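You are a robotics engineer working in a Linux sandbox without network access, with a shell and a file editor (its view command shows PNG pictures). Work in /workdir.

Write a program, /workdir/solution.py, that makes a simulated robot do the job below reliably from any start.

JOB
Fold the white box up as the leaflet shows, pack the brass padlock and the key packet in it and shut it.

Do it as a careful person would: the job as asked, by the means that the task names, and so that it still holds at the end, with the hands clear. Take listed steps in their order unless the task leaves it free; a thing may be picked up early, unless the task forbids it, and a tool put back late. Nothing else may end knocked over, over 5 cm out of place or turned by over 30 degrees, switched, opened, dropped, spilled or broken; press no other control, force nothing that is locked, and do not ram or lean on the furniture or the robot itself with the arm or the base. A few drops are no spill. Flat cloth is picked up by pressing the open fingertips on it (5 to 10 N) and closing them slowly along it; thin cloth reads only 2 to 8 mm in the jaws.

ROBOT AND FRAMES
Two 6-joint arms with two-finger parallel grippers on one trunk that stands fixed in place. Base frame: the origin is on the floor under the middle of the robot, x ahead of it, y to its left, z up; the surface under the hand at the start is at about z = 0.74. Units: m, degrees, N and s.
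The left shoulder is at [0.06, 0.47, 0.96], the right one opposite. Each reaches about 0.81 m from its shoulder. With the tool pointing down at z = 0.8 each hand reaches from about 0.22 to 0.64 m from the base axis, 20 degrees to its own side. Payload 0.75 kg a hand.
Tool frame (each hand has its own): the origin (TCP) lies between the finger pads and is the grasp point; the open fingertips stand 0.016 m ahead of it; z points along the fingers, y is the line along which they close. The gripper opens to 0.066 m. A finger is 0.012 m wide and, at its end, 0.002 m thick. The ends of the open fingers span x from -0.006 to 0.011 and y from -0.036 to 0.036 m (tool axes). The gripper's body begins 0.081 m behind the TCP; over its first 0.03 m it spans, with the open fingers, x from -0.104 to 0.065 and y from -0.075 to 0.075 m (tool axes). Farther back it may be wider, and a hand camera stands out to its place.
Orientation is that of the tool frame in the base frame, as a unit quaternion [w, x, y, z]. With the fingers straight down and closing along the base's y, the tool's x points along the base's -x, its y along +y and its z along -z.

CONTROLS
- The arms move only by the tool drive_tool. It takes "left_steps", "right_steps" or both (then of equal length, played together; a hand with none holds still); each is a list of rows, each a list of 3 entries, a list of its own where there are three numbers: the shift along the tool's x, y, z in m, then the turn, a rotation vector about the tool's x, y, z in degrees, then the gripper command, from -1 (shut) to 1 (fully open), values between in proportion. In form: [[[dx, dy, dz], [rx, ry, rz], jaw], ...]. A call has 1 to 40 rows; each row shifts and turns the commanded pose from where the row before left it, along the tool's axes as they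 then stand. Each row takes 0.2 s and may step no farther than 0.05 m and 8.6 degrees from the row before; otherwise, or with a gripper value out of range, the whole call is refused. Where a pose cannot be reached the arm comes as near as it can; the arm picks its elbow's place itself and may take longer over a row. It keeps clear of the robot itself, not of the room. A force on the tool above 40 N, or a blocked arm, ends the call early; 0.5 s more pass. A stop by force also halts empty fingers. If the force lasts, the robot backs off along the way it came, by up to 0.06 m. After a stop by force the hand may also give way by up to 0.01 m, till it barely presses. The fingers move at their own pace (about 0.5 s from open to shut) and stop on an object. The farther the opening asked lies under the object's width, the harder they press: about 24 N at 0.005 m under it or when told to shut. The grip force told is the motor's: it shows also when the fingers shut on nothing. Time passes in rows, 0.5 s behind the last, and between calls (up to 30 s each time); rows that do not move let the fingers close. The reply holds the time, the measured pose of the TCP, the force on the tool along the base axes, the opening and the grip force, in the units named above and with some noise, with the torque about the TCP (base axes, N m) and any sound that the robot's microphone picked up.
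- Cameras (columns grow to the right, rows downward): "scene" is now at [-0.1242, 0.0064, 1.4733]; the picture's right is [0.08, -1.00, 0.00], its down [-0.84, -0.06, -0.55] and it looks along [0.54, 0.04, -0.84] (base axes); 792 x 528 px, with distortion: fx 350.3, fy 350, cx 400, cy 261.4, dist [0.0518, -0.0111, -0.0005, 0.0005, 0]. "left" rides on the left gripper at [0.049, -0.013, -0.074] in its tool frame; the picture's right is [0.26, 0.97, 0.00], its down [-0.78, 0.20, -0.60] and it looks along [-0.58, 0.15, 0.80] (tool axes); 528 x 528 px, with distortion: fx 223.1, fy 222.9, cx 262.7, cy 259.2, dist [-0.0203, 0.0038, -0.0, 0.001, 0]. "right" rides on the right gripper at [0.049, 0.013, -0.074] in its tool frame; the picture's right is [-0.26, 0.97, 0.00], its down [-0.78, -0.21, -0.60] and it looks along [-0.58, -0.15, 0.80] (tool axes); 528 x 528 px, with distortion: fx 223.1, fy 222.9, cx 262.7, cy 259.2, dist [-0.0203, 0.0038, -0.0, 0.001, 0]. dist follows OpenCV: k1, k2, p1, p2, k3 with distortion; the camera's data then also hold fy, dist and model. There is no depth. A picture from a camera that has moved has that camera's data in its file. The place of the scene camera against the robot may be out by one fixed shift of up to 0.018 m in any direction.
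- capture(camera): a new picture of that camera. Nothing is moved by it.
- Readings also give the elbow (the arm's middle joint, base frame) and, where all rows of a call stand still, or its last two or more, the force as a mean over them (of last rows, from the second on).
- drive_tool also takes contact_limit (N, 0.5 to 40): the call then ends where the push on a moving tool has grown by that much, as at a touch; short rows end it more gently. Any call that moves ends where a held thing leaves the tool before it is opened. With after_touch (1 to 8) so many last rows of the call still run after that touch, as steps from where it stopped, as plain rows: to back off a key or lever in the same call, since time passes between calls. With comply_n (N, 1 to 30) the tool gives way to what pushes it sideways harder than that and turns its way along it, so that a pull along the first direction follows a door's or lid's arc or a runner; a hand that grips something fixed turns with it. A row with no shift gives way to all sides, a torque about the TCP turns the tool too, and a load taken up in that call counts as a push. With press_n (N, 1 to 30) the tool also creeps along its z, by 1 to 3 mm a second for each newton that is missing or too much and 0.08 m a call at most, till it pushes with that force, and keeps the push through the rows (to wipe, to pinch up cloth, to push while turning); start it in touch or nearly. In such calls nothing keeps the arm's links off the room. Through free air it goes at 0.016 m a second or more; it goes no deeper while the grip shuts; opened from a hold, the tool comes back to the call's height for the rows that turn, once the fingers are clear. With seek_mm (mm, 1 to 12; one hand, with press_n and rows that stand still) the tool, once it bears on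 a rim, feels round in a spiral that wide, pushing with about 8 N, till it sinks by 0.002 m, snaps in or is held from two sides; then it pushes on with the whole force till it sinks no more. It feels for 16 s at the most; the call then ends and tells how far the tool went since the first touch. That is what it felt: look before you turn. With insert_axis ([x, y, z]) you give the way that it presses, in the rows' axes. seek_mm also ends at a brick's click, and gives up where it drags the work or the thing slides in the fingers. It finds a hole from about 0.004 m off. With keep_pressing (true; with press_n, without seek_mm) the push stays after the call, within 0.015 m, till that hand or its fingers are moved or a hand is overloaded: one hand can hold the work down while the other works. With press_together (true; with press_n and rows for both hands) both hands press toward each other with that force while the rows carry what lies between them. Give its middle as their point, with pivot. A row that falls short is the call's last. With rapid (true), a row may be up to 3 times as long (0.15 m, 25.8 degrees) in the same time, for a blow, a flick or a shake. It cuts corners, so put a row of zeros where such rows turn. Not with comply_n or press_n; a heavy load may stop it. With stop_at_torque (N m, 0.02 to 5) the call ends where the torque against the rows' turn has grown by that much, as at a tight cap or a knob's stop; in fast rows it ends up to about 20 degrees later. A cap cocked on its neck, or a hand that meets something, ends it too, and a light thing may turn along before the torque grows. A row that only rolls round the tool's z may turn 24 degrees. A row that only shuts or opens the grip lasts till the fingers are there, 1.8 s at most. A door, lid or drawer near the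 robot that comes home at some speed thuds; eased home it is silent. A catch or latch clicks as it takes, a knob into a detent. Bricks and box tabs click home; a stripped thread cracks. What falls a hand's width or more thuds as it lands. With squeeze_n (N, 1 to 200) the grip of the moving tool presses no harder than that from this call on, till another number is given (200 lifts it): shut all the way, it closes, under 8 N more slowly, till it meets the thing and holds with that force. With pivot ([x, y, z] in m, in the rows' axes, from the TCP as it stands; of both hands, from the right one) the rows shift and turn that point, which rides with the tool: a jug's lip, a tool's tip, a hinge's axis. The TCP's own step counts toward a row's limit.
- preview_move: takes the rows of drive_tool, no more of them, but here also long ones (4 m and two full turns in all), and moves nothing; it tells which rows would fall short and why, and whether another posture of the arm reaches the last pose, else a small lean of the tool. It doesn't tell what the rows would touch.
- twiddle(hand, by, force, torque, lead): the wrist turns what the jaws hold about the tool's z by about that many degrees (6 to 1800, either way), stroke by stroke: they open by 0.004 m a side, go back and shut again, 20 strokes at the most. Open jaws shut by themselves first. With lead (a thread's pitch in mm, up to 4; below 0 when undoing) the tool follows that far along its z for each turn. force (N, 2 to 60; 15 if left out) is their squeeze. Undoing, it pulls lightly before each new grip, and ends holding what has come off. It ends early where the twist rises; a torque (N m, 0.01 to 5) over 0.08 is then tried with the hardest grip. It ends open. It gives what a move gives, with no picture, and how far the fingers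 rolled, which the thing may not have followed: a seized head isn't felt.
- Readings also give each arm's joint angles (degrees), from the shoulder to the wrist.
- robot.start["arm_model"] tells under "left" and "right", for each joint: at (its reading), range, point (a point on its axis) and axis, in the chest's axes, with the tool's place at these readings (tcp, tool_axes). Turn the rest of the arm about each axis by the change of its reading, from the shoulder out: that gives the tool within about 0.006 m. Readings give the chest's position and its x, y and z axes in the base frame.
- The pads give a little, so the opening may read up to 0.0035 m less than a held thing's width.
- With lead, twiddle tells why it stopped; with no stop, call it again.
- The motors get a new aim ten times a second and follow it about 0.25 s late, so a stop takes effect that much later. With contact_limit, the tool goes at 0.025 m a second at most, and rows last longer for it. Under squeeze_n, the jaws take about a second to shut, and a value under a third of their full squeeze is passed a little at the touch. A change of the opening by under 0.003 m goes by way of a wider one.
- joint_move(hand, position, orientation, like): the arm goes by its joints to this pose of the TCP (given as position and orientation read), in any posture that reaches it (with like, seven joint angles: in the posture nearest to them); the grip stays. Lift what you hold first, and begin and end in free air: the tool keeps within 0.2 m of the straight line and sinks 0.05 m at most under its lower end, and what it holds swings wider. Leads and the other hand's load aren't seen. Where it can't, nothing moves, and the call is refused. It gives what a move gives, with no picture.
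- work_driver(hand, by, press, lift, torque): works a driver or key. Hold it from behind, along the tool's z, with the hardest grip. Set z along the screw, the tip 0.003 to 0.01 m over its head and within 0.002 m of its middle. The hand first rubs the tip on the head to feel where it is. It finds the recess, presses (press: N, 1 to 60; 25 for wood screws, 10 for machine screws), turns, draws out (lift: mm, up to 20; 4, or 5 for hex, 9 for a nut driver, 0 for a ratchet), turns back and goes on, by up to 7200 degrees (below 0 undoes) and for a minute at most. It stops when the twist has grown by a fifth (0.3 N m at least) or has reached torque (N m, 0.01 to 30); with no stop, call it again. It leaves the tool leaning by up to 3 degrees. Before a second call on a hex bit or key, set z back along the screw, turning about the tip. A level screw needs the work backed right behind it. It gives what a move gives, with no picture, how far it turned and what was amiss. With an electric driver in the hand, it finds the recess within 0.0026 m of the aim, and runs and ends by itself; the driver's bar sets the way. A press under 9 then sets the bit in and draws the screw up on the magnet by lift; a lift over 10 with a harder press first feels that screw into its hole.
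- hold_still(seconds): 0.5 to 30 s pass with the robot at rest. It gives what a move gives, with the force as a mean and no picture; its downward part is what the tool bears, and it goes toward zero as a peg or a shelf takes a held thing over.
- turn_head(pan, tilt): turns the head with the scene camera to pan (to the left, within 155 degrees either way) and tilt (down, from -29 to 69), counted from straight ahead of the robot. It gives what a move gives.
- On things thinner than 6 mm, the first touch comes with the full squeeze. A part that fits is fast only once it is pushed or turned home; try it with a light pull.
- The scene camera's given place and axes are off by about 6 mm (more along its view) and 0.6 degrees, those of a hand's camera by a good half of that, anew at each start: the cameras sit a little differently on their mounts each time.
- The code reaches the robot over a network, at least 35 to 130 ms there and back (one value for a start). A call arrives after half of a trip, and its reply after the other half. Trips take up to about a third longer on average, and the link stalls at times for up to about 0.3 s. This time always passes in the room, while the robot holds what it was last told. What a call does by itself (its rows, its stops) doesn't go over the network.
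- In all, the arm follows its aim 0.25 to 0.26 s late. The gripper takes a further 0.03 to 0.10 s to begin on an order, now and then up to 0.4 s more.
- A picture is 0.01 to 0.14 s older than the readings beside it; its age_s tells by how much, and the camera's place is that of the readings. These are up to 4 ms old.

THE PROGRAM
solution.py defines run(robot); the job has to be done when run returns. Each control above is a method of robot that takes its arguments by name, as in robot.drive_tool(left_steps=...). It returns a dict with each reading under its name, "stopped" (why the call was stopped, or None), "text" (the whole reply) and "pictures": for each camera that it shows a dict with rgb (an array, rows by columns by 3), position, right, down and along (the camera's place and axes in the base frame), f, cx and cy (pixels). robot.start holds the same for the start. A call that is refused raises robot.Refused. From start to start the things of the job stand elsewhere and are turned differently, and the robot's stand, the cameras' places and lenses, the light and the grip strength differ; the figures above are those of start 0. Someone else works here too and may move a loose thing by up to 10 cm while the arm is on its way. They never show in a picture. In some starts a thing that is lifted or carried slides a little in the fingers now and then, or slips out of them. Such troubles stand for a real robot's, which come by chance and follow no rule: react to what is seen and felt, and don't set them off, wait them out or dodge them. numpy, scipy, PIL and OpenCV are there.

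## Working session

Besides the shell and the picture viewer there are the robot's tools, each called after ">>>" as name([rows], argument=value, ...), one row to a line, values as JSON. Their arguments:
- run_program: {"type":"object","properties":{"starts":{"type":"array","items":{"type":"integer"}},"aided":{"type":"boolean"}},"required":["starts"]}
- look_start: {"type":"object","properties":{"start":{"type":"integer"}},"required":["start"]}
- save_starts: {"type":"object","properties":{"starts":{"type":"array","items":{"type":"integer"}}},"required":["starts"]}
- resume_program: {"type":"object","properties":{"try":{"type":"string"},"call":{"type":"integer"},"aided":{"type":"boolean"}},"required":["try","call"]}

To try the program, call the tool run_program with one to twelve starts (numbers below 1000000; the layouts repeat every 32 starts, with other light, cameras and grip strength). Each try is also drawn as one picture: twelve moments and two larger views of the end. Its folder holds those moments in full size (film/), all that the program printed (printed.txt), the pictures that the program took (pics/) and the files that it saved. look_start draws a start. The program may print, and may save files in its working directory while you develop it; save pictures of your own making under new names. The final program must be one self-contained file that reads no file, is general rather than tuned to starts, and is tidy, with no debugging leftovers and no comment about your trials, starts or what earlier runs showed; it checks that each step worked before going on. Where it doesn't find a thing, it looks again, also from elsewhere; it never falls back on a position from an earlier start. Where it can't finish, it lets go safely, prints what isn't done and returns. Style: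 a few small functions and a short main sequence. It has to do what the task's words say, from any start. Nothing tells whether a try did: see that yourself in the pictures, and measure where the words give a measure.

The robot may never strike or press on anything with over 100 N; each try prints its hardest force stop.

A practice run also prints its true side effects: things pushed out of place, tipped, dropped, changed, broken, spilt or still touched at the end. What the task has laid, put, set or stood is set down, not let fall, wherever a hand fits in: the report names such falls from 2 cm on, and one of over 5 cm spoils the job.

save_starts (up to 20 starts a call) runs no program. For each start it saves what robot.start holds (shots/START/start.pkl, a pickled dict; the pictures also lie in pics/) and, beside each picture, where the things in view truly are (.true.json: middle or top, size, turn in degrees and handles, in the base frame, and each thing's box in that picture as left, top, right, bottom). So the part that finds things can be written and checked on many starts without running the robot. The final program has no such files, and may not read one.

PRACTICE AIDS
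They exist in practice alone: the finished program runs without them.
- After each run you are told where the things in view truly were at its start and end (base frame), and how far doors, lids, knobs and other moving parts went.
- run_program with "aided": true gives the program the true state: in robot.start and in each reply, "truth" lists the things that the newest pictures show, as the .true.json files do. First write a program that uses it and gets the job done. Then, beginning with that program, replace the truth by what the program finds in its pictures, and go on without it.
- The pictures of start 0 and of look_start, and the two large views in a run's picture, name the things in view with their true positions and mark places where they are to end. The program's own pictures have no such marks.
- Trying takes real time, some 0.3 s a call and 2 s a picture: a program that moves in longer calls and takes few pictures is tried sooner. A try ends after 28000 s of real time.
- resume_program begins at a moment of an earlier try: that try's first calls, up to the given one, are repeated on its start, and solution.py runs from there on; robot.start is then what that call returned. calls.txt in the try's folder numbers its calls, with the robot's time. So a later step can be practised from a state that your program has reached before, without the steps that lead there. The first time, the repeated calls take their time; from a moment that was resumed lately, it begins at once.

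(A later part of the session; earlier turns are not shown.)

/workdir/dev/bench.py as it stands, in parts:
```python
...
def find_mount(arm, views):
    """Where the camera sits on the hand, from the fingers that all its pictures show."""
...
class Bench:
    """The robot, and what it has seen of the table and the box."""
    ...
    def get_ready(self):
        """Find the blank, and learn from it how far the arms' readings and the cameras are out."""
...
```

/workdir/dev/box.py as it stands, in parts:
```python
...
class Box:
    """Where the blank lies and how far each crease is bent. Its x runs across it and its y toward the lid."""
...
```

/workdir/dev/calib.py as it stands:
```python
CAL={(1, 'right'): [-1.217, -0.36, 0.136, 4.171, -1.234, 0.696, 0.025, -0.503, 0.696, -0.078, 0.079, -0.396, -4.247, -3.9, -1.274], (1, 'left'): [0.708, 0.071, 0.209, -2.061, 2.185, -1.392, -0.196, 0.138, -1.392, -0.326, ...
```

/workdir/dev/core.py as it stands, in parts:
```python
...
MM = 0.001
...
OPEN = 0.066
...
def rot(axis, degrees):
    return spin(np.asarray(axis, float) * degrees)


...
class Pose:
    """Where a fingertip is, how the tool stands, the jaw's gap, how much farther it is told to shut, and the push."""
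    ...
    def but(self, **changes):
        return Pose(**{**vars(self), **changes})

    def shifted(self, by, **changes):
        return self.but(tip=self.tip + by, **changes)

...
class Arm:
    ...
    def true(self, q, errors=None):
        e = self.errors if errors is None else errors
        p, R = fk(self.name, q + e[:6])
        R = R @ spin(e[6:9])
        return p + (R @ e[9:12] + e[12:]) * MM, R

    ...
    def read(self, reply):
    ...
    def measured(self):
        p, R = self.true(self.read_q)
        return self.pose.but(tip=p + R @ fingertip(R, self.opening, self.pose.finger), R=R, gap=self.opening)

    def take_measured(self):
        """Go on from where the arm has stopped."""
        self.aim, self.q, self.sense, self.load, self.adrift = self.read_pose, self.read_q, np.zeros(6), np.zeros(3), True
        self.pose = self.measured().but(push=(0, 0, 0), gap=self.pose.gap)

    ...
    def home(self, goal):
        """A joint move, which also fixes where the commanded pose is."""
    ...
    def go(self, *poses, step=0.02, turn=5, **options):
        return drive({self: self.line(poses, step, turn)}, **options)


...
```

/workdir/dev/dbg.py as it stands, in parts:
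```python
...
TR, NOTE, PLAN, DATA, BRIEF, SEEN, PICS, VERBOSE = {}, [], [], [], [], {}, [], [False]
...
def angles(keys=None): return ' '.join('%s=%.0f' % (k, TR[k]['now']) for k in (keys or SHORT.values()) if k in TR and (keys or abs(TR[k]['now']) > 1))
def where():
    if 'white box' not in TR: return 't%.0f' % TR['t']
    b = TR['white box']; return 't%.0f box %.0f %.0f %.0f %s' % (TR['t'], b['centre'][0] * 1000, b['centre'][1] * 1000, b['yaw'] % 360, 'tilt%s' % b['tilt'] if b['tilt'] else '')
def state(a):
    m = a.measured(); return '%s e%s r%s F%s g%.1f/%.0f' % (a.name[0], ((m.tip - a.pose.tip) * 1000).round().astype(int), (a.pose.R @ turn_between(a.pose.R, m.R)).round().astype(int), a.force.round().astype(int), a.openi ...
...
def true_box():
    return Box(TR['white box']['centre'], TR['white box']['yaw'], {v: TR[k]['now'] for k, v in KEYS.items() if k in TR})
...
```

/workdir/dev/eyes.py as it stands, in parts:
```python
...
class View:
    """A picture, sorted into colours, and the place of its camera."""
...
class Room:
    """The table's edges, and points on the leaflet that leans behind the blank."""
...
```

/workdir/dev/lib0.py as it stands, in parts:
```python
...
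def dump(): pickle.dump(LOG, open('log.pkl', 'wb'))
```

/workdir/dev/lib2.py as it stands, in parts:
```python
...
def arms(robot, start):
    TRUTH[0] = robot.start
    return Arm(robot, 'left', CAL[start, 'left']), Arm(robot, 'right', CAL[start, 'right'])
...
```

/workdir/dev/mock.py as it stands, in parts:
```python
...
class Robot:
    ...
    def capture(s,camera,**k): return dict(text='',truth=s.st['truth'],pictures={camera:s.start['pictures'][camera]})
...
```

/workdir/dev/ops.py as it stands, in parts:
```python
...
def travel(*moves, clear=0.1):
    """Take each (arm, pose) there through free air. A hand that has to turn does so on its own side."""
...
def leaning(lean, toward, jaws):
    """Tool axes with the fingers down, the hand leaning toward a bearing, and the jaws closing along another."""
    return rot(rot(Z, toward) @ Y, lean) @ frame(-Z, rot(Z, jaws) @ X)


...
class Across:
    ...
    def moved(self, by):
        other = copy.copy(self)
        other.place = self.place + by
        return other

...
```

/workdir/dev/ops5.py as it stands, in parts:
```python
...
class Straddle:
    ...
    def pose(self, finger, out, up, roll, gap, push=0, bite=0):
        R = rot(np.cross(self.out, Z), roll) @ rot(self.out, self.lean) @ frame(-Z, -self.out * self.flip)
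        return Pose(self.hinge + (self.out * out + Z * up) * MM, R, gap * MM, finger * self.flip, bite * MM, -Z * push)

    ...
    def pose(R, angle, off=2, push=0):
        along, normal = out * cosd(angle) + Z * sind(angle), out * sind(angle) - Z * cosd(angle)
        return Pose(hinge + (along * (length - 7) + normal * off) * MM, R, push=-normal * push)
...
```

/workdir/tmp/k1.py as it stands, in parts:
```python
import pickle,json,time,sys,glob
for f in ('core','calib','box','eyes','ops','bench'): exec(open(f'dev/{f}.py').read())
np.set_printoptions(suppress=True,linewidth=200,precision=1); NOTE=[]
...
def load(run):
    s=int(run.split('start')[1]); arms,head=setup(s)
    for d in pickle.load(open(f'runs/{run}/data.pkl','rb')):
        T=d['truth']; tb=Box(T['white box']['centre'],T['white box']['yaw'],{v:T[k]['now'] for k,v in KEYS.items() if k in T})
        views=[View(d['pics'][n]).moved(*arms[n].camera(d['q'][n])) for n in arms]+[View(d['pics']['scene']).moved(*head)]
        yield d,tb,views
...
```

```bash
cd /workdir && cat > dev/state.py <<'E'
import sys,pickle,numpy as np,base64,zlib
# state.py RUN:CALL ... -> dev/calib.py holds the bench's knowledge at the last look up to that call, keyed by robot time
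S={}
for a in sys.argv[1:]:
    run,call=a.split(':'); D=[d for d in pickle.load(open(f'/workdir/runs/{run}/data.pkl','rb')) if 'state' in d and d['n']<=int(call)]
    d=D[-1]; S[d['key']]=d['state']; print(run,d['n'],d['tag'])
open('/workdir/dev/calib.py','w').write('STATES=%r\n'%base64.b64encode(zlib.compress(pickle.dumps(S))))
E
cp dev/calib.py dev/calib_old.py; sed -i "s/'calib',/'calib_old',/" tmp/k1.py tmp/c1.py
cat >> dev/dbg.py <<'E'
def keep(bench, tag, pics=()):
    st = dict(arms=[(a.errors, a.mount) for a in bench.arms], room=vars(bench.room), box=(bench.box.centre, bench.box.yaw, bench.box.bends), rest={k: v for k, v in vars(bench).items() if k in ('head', 'places', 'done', 'packed', 'tries')}, off=SEEN.get('off'))
    DATA.append(dict(tag=tag, n=TR['n'], key=KEY[0], state=pickle.loads(pickle.dumps(st)), truth=dict(TR), pics=list(pics), q=[a.read_q for a in bench.arms]))
KEY = [None]
def restore(robot):
    import base64, zlib
    S = pickle.loads(zlib.decompress(base64.b64decode(STATES)))
    pic = robot.capture(camera='scene')['pictures']['scene']
    KEY[0] = min(S, key=lambda k: np.abs(np.array(k) - pic['position']).sum()); st = S[KEY[0]]
    robot.start.setdefault('pictures', {})
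    for n in ('left', 'right'): robot.start['pictures'].setdefault(n, pic)
    bench = Bench(robot); vars(bench).update(st['rest']); bench.box = Box(*st['box']); bench.room = Room.__new__(Room); vars(bench.room).update(st['room']); SEEN['off'] = st['off']
    for a, (e, m) in zip(bench.arms, st['arms']):
        a.errors, a.mount = e, m; a.take_measured(); a.home(a.pose.shifted(Z * 0.005))
    return bench
def ready(robot):
    bench = Bench(robot); bench.get_ready(); KEY[0] = tuple([p for c, p in PICS if c == 'scene'][-1]['position'])
    if 'white box' in TR: tb = true_box(); SEEN['off'] = bench.box.centre - tb.centre
    print('ready', [(n, r.max()) for n, r in NOTE], where(), SEEN.get('off', Z * 0)[:2] * 1000, 'room %.0f %.0f %.0f' % (bench.room.near * 1000, bench.room.far * 1000, bench.room.left * 1000)); keep(bench, 'ready', PICS[-1:])
    return bench
E
cat > mk.sh <<'E'
#!/bin/sh
cd /workdir; cat dev/core.py dev/box.py dev/eyes.py dev/ops.py dev/bench.py dev/calib.py dev/dbg.py "$@" > solution.py
E
python3 - <<'E'
import pickle,numpy as np,sys
sys.path.insert(0,'/workdir')
for f in ('core','box','eyes','ops','bench'): exec(open(f'/workdir/dev/{f}.py').read())
np.set_printoptions(suppress=True,linewidth=200,precision=1)
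for s in (6,9):
    d=pickle.load(open(f'/workdir/runs/073_start{s}/data.pkl','rb'))[0]
    class O: pass
    r=O(); r.start=pickle.load(open(f'/workdir/shots/{s}/start.pkl','rb')); arms=[]
    for n,e in zip(('left','right'),d['errors']):
        a=Arm(r,n); m0=a.mount[0]; vs=[View(p) for c,p in d['pics'] if c==n][:10]; arms.append((e,find_mount(a,vs))); print((arms[-1][1][0]-m0)*1000)
    sc=[p for c,p in d['pics'] if c=='scene'][1]; box=Box(d['box']['centre'],d['box']['yaw']); room=Room(View(sc).moved(*d['head']),box); print(sc['position'],d['truth']['n'] if 'n' in d['truth'] else '')
    st=dict(arms=arms,room=vars(room),box=(box.centre,box.yaw,box.bends),rest=dict(head=d['head']),off=box.centre-[*d['truth']['white box']['centre'][:2],.74])
    pickle.dump([d,dict(tag='ready',n=d['truth']['n'],key=tuple(sc['position']),state=st)],open(f'/workdir/runs/073_start{s}/data.pkl','wb'))
E
sed -n 44,52p runs/073_start6/calls.txt; cat runs/073_start6/pics/004_scene.json | head -c 600
```

```text
[-1.1  2.4  2.6]
[ 0.3 -0.2 -2.6]
[-0.1 -0.   1.5] 47
[ 4.1 -3.   0.6]
[-0.4 -3.4  1.6]
[-0.1 -0.   1.5] 47
44 93.0 s drive_tool
45 93.1 s capture
46 95.6 s drive_tool
47 95.7 s capture
48 116.5 s drive_tool
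49 118.0 s drive_tool
50 119.9 s drive_tool
51 121.1 s drive_tool
52 121.2 s capture
{"position": [-0.1214, -0.0002, 1.476], "right": [-0.0021, -1.0, 0.0], "down": [-0.8202, 0.0018, -0.572], "along": [0.572, -0.0012, -0.8202], "f": 350.4, "cx": 400.0, "cy": 261.4, "fy": 350.1, "dist": [0.0518, -0.0111, -0.0005, 0.0005, 0], "model": "radial", "age_s": 0.016}
```

```bash
cd /workdir && cat > dev/state.py <<'E'
import sys,pickle,numpy as np,base64,zlib
# state.py RUN:CALL ... -> dev/calib.py holds the bench's knowledge at the last look up to that call, keyed by robot time
S={}
for a in sys.argv[1:]:
    run,call=a.split(':'); D=[d for d in pickle.load(open(f'/workdir/runs/{run}/data.pkl','rb')) if 'state' in d and d['n']<=int(call)]
    t=float(open(f'/workdir/runs/{run}/calls.txt').read().split('\n')[[l.split(' ')[0] for l in open(f'/workdir/runs/{run}/calls.txt')].index(call)].split()[1])
    d=D[-1]; S[t]=d['state']; print(run,d['n'],d['tag'],t)
open('/workdir/dev/calib.py','w').write('STATES=%r\n'%base64.b64encode(zlib.compress(pickle.dumps(S))))
E
python3 - <<'E'
s=open('/workdir/dev/dbg.py').read()
s=s.replace("KEY[0] = min(S, key=lambda k: np.abs(np.array(k) - pic['position']).sum()); st = S[KEY[0]]","st = S[min(S, key=lambda k: abs(k - robot.start['t']))]")
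s=s.replace("; KEY[0] = tuple([p for c, p in PICS if c == 'scene'][-1]['position'])","").replace("key=KEY[0], ","").replace("KEY = [None]\n","")
open('/workdir/dev/dbg.py','w').write(s)
E
python3 dev/state.py 073_start6:47 073_start9:47
cat > dev/i2.py <<'E'
def main(robot):
    bench = restore(robot); box = bench.box; off = SEEN['off'] * 1000
    arm = bench.right
    def tb():
        robot.capture(camera='scene'); return true_box().moved([*off[:2], 0])
    for lean, toward, push, by in ((25, -90, 16, (0, 60, 0)), (10, -90, 8, (-40, 0, 0)), (10, -90, 8, (0, 0, 20))):
        b = tb()
        p = Pose(b(0, 100, 3), leaning(lean, toward, 0), OPEN)
        q = p.but(tip=p.tip + np.array([by[0], by[1], 0]) * MM, R=rot(Z, by[2]) @ p.R)
        travel((arm, p.shifted(Z * 0.012)), clear=0.02); print(' over', state(arm), (arm.aim[0] - arm.read_pose[0]) * 1000)
        arm.go(p, p.but(push=-push * Z), step=0.006); m0 = arm.measured(); print(' down', state(arm), (arm.aim[0] - arm.read_pose[0]) * 1000)
        arm.go(q.but(push=np.r_[np.array(by[:2]) / 60 * 0.35 * push, -push]), step=0.01, turn=3); m1 = arm.measured(); print(' drag', state(arm), (arm.aim[0] - arm.read_pose[0]) * 1000)
        arm.go(q, q.shifted(Z * 0.02)); print(' up', state(arm), (arm.aim[0] - arm.read_pose[0]) * 1000)
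        c = tb()
        print(lean, push, by, 'hand', (m1.tip - m0.tip) * 1000, 'card', (c(0, 100) - b(0, 100)) * 1000, c.yaw - b.yaw, angles())
    print(robot.last['text'])
E
./mk.sh dev/i2.py
```

```text
073_start6 47 ready 95.7
073_start9 47 ready 88.2
```

>>> resume_program(try="073_start6", call=47, aided=true)

```text
start 6: the program ran to its end; ended at 104 s after 7 calls; force stops 1, the hardest at 40 N; side effects: pk box back is still touched; picture: runs/074_start6/film.png
truly, at the start (base frame, m): white box middle [0.529, -0.231, 0.741], turned 167.0 degrees; brass padlock middle [0.58, 0.158, 0.748], turned 39.0 degrees; white box inside top [0.529, -0.233, 0.743], turned 167.0 degrees; key packet middle [0.455, 0.067, 0.748], turned 135.0 degrees; white box right back ear middle [0.398, -0.302, 0.741], turned to 0.0 degrees (shut 90.0, open 0.0); white box right side middle [0.419, -0.206, 0.741], turned to -0.0 degrees (shut 90.0, open 0.0); white box right lid wing middle [0.387, -0.399, 0.741], turned to 0.0 degrees (shut 90.0, open 0.0); white box back wall middle [0.508, -0.327, 0.741], turned to -0.0 degrees (shut 90.0, open 0.0); white box right front ear middle [0.44, -0.111, 0.741], turned to -0.0 degrees (shut 90.0, open 0.0); white box lid middle [0.488, -0.418, 0.741], turned to 0.0 degrees (shut 90.0, open 0.0); white box front wall middle [0.551, -0.135, 0.741], turned to -0.0 degrees (shut 90.0, open 0.0); white box wall top middle [0.557, -0.106, 0.741], turned to -0.0 degrees (shut 90.0, open 0.0); white box inner wall middle [0.564, -0.077, 0.741], turned to -0.0 degrees (shut 90.0, open 0.0); white box left back ear middle [0.618, -0.351, 0.741], turned to 0.0 degrees (shut 90.0, open 0.0); white box lid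 flap middle [0.468, -0.504, 0.741], turned to 0.0 degrees (shut 90.0, open 0.0); white box left side middle [0.64, -0.256, 0.741], turned to -0.0 degrees (shut 90.0, open 0.0)
truly, at the end (base frame, m): white box middle [0.536, -0.224, 0.741], turned 165.0 degrees; brass padlock middle [0.58, 0.158, 0.748], turned 39.0 degrees; white box inside top [0.536, -0.225, 0.743], turned 165.0 degrees; key packet middle [0.455, 0.067, 0.748], turned 135.0 degrees; white box back wall middle [0.512, -0.319, 0.741], turned to 0.0 degrees (shut 90.0, open 0.0); white box lid middle [0.488, -0.409, 0.742], turned to 0.1 degrees (shut 90.0, open 0.0); white box right back ear middle [0.403, -0.29, 0.742], turned to 0.2 degrees (shut 90.0, open 0.0); white box left back ear middle [0.621, -0.346, 0.742], turned to 0.3 degrees (shut 90.0, open 0.0); white box right lid wing middle [0.389, -0.386, 0.742], turned to 0.2 degrees (shut 90.0, open 0.0); white box left lid wing middle [0.586, -0.437, 0.742], turned to 0.1 degrees (shut 90.0, open 0.0); white box right side middle [0.427, -0.195, 0.742], turned to 0.1 degrees (shut 90.0, open 0.0); white box left side middle [0.646, -0.252, 0.742], turned to 0.2 degrees (shut 90.0, open 0.0); white box lid flap middle [0.466, -0.494, 0.742], turned to -0.0 degrees (shut 90.0, open 0.0); white box front wall middle [0.561, -0.128, 0.742], turned to -0.0 degrees (shut 90.0, open 0.0); white box right front ear middle [0.452, -0.101, 0.742], turned to -0.0 degrees (shut 90.0, open 0.0); white box left front ear middle [0.67, -0.158, 0.742], turned to -0.0 degrees (shut 90.0, open 0.0)
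truly, parts that move: white box right back ear turns from 90 (shut) to 0 (open) degrees: 0 at the start, 0 to 0.2 on the way, 0.2 at the end; white box right side turns from 90 (shut) to 0 (open) degrees: -0 at the start, -0 to 0.1 on the way, 0.1 at the end; white box right lid wing turns from 90 (shut) to 0 (open) degrees: 0 at the start, 0 to 0.2 on the way, 0.2 at the end; white box back wall turns from 90 (shut) to 0 (open) degrees: -0 at the start, -0 to -0 on the way, 0 at the end; white box right front ear turns from 90 (shut) to 0 (open) degrees: -0 at the start, -0 to -0 on the way, -0 at the end; white box lid turns from 90 (shut) to 0 (open) degrees: 0 at the start, 0 to 0.2 on the way, 0.1 at the end; white box front wall turns from 90 (shut) to 0 (open) degrees: -0 at the start, -0 to -0 on the way, -0 at the end; white box wall top turns from 90 (shut) to 0 (open) degrees: -0 at the start, -0 to -0 on the way, -0 at the end
 over r e[-1  0  1] r[0 0 0] F[-10  -2   4] g65.8/0 [8.1 0.3 5.2]
 down r e[ 0 -1 -1] r[0 0 0] F[-5 -1 20] g65.8/0 [-3.7 -2.9 -9.1]
  ! 103.7 stopped in row 5 (right hand): the force on the tool passed its limit at 40 N (the readings are from after the
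TROUBLE the arms were stopped: stopped in row 5 (right hand): the force on the tool passed its limit at 40 N (the readings are from after the stop); the commanded pose is now the measured one t104 box 536 -224 165
```

```bash
cd /workdir && python3 - <<'E'
s=open('/workdir/dev/i2.py').read()
s=s.replace("((25, -90, 16, (0, 60, 0)), (10, -90, 8, (-40, 0, 0)), (10, -90, 8, (0, 0, 20)))","((20, -90, 7, (0, 100, 0)), (15, -90, 7, (-60, 0, 0)), (15, -90, 7, (0, 0, 20)), (25, -90, 5, (-40, 60, 10)), (25, -90, 7, (30, -60, -20)))")
s=s.replace("np.array(by[:2]) / 60 * 0.35 * push","np.array(by[:2]) / max(1, np.hypot(*by[:2])) * 0.35 * push").replace("    print(robot.last['text'])\n","").replace(", (arm.aim[0] - arm.read_pose[0]) * 1000","")
open('/workdir/dev/i2.py','w').write(s)
E
./mk.sh dev/i2.py
```

```text
(no output)
```

>>> resume_program(try="073_start6", call=47, aided=true)

```text
start 6: the program ran to its end; ended at 132 s after 33 calls; force stops 0; side effects: none; picture: runs/075_start6/film.png
truly, at the start (base frame, m): white box middle [0.529, -0.231, 0.741], turned 167.0 degrees; brass padlock middle [0.58, 0.158, 0.748], turned 39.0 degrees; white box inside top [0.529, -0.233, 0.743], turned 167.0 degrees; key packet middle [0.455, 0.067, 0.748], turned 135.0 degrees; white box right back ear middle [0.398, -0.302, 0.741], turned to 0.0 degrees (shut 90.0, open 0.0); white box right side middle [0.419, -0.206, 0.741], turned to -0.0 degrees (shut 90.0, open 0.0); white box right lid wing middle [0.387, -0.399, 0.741], turned to 0.0 degrees (shut 90.0, open 0.0); white box back wall middle [0.508, -0.327, 0.741], turned to -0.0 degrees (shut 90.0, open 0.0); white box right front ear middle [0.44, -0.111, 0.741], turned to -0.0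 degrees (shut 90.0, open 0.0); white box lid middle [0.488, -0.418, 0.741], turned to 0.0 degrees (shut 90.0, open 0.0); white box front wall middle [0.551, -0.135, 0.741], turned to -0.0 degrees (shut 90.0, open 0.0); white box wall top middle [0.557, -0.106, 0.741], turned to -0.0 degrees (shut 90.0, open 0.0); white box inner wall middle [0.564, -0.077, 0.741], turned to -0.0 degrees (shut 90.0, open 0.0); white box left back ear middle [0.618, -0.351, 0.741], turned to 0.0 degrees (shut 90.0, open 0.0); white box lid flap middle [0.468, -0.504, 0.741], turned to 0.0 degrees (shut 90.0, open 0.0); white box left side middle [0.64, -0.256, 0.741], turned to -0.0 degrees (shut 90.0, open 0.0)
truly, at the end (base frame, m): white box middle [0.51, -0.145, 0.742], turned 156.0 degrees; brass padlock middle [0.58, 0.158, 0.748], turned 39.0 degrees; white box inside top [0.51, -0.146, 0.743], turned 156.0 degrees; key packet middle [0.433, 0.087, 0.748], turned 155.0 degrees; white box back wall middle [0.471, -0.235, 0.742], turned to -0.0 degrees (shut 90.0, open 0.0); white box lid middle [0.434, -0.32, 0.742], turned to 0.0 degrees (shut 90.0, open 0.0); white box left back ear middle [0.575, -0.279, 0.742], turned to 0.2 degrees (shut 90.0, open 0.0); white box left lid wing middle [0.526, -0.364, 0.742], turned to 0.1 degrees (shut 90.0, open 0.0); white box right back ear middle [0.368, -0.189, 0.742], turned to 0.2 degrees (shut 90.0, open 0.0); white box right lid wing middle [0.339, -0.282, 0.742], turned to 0.1 degrees (shut 90.0, open 0.0); white box lid flap middle [0.399, -0.401, 0.742], turned to 0.0 degrees (shut 90.0, open 0.0); white box left side middle [0.614, -0.19, 0.742], turned to 0.1 degrees (shut 90.0, open 0.0); white box right side middle [0.407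, -0.099, 0.742], turned to 0.1 degrees (shut 90.0, open 0.0); white box front wall middle [0.55, -0.054, 0.742], turned to -0.0 degrees (shut 90.0, open 0.0); white box left front ear middle [0.653, -0.1, 0.742], turned to -0.0 degrees (shut 90.0, open 0.0); white box wall top middle [0.561, -0.027, 0.741], turned to 0.0 degrees (shut 90.0, open 0.0)
truly, parts that move: white box right back ear turns from 90 (shut) to 0 (open) degrees: 0 at the start, 0 to 0.2 on the way, 0.2 at the end; white box right side turns from 90 (shut) to 0 (open) degrees: -0 at the start, -0 to 0.1 on the way, 0.1 at the end; white box right lid wing turns from 90 (shut) to 0 (open) degrees: 0 at the start, 0 to 0.1 on the way, 0.1 at the end; white box back wall turns from 90 (shut) to 0 (open) degrees: -0 at the start, -0 to -0 on the way, -0 at the end; white box right front ear turns from 90 (shut) to 0 (open) degrees: -0 at the start, -0 to -0 on the way, -0 at the end; white box lid turns from 90 (shut) to 0 (open) degrees: 0 at the start, 0 to 0.1 on the way, 0 at the end; white box front wall turns from 90 (shut) to 0 (open) degrees: -0 at the start, -0 to -0 on the way, -0 at the end; white box wall top turns from 90 (shut) to 0 (open) degrees: -0 at the start, -0 to -0 on the way, 0 at the end
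 over r e[-1  0  0] r[0 0 0] F[-11  -2   4] g65.8/0
 down r e[ 0 -1  0] r[0 0 0] F[-7 -1 11] g65.8/0
 drag r e[ 0 -5  0] r[ 0  0 -1] F[-8 -7 12] g65.8/0
 up r e[ 1 -1  2] r[0 0 0] F[ 6  2 -7] g65.8/0
20 7 (0, 100, 0) hand [-0.3 95.4  0.4] card [ 2.6 85.8  0. ] -2.0 
 over r e[-1 -2  1] r[0 0 0] F[-11  -4   3] g65.8/0
 down r e[1 1 0] r[0 0 0] F[0 0 7] g65.4/0
 drag r e[-1 -2  0] r[0 0 0] F[12  4 -1] g65.8/0
 up r e[-2  0  0] r[0 0 0] F[ 6  2 -7] g65.8/0
15 7 (-60, 0, 0) hand [-61.3  -2.4   0.1] card [-38.   -1.5   0. ] -3.0 
 over r e[ 1 -1  1] r[0 0 0] F[-8 -3  4] g65.8/0
 down r e[ 0 -1  0] r[0 0 0] F[-5 -3  9] g65.8/0
 drag r e[  2 -10   0] r[-1  0 -1] F[-11  -6  10] g65.6/0
 up r e[1 0 1] r[0 0 0] F[ 4  1 -6] g66.3/0
15 7 (0, 0, 20) hand [ 1.8 -8.4  0.1] card [0. 3. 0.] 0.0 
 over r e[ 0 -1  0] r[0 0 0] F[-4 -1  4] g66.3/0
 down r e[-1 -1  0] r[0 0 0] F[-1 -1  9] g66.3/0
 drag r e[ 2 -4  0] r[0 0 0] F[-6 -6  8] g66.3/0
 up r e[0 1 1] r[0 0 0] F[ 4  2 -7] g66.3/0
25 5 (-40, 60, 10) hand [-36.7  56.9  -0.1] card [-23.9  43.7   0. ] -3.0 
 over r e[ 2 -1  2] r[0 0 0] F[-1 -1  2] g66.3/0
 down r e[ 1 -1  0] r[0 0 0] F[ 0 -2 10] g66.3/0
 drag r e[-1 -1  0] r[ 0  0 -1] F[ 9  5 -2] g66.3/0
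 up r e[-2 -1  0] r[0 0 0] F[ 6  2 -7] g66.3/0
25 7 (30, -60, -20) hand [ 28.4 -60.    0.4] card [ 22.2 -39.    0. ] -3.0
```

```bash
cd /workdir
cp dev/ops.py dev/ops8.py; python3 - <<'E'
import json,glob,itertools,numpy as np
seen={}
for f in glob.glob('/workdir/shots/*/pics/*.true.json'):
    s=int(f.split('/')[3])
    for t in json.load(open(f))['things']:
        if not t['name'].startswith('white box'): seen.setdefault(t['name'],{})[s]=t
for k,v in seen.items(): print(k,len(v),np.min([t['foot_top_z'] for t in v.values() if 'foot_top_z' in t] or [[0,0]],0),np.max([t['foot_top_z'] for t in v.values() if 'foot_top_z' in t] or [[0,0]],0))
a,b=seen['brass padlock'],seen['key packet']
print(sorted(round(np.linalg.norm(np.subtract(a[s]['centre'],b[s]['centre'])),3) for s in a if s in b), [s for s in range(32) if s not in a],[s for s in range(32) if s not in b])
E
```

```text
brass padlock 32 [0.74  0.757] [0.74  0.757]
key packet 32 [0.74  0.757] [0.74  0.757]
lever key 8 [0.743 0.819] [0.743 0.819]
deadbolt 3 [0.74  0.758] [0.74  0.758]
keyhole curtain 2 [0.74  0.758] [0.74  0.758]
lock case 1 [0.748 0.772] [0.748 0.772]
cover screw 2 [0.757 0.773] [0.757 0.773]
lock cover 1 [0.74  0.755] [0.74  0.755]
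[np.float64(0.082), np.float64(0.084), np.float64(0.093), np.float64(0.107), np.float64(0.121), np.float64(0.127), np.float64(0.131), np.float64(0.133), np.float64(0.137), np.float64(0.152), np.float64(0.155), np.float64(0.156), np.float64(0.158), np.float64(0.167), np.float64(0.17), np.float64(0.171), np.float64(0.174), np.float64(0.179), np.float64(0.183), np.float64(0.184), np.float64(0.192), np.float64(0.194), np.float64(0.216), np.float64(0.219), np.float64(0.222), np.float64(0.224), np.float64(0.229), np.float64(0.23), np.float64(0.235), np.float64(0.246), np.float64(0.26), np.float64(0.289)] [] []
```

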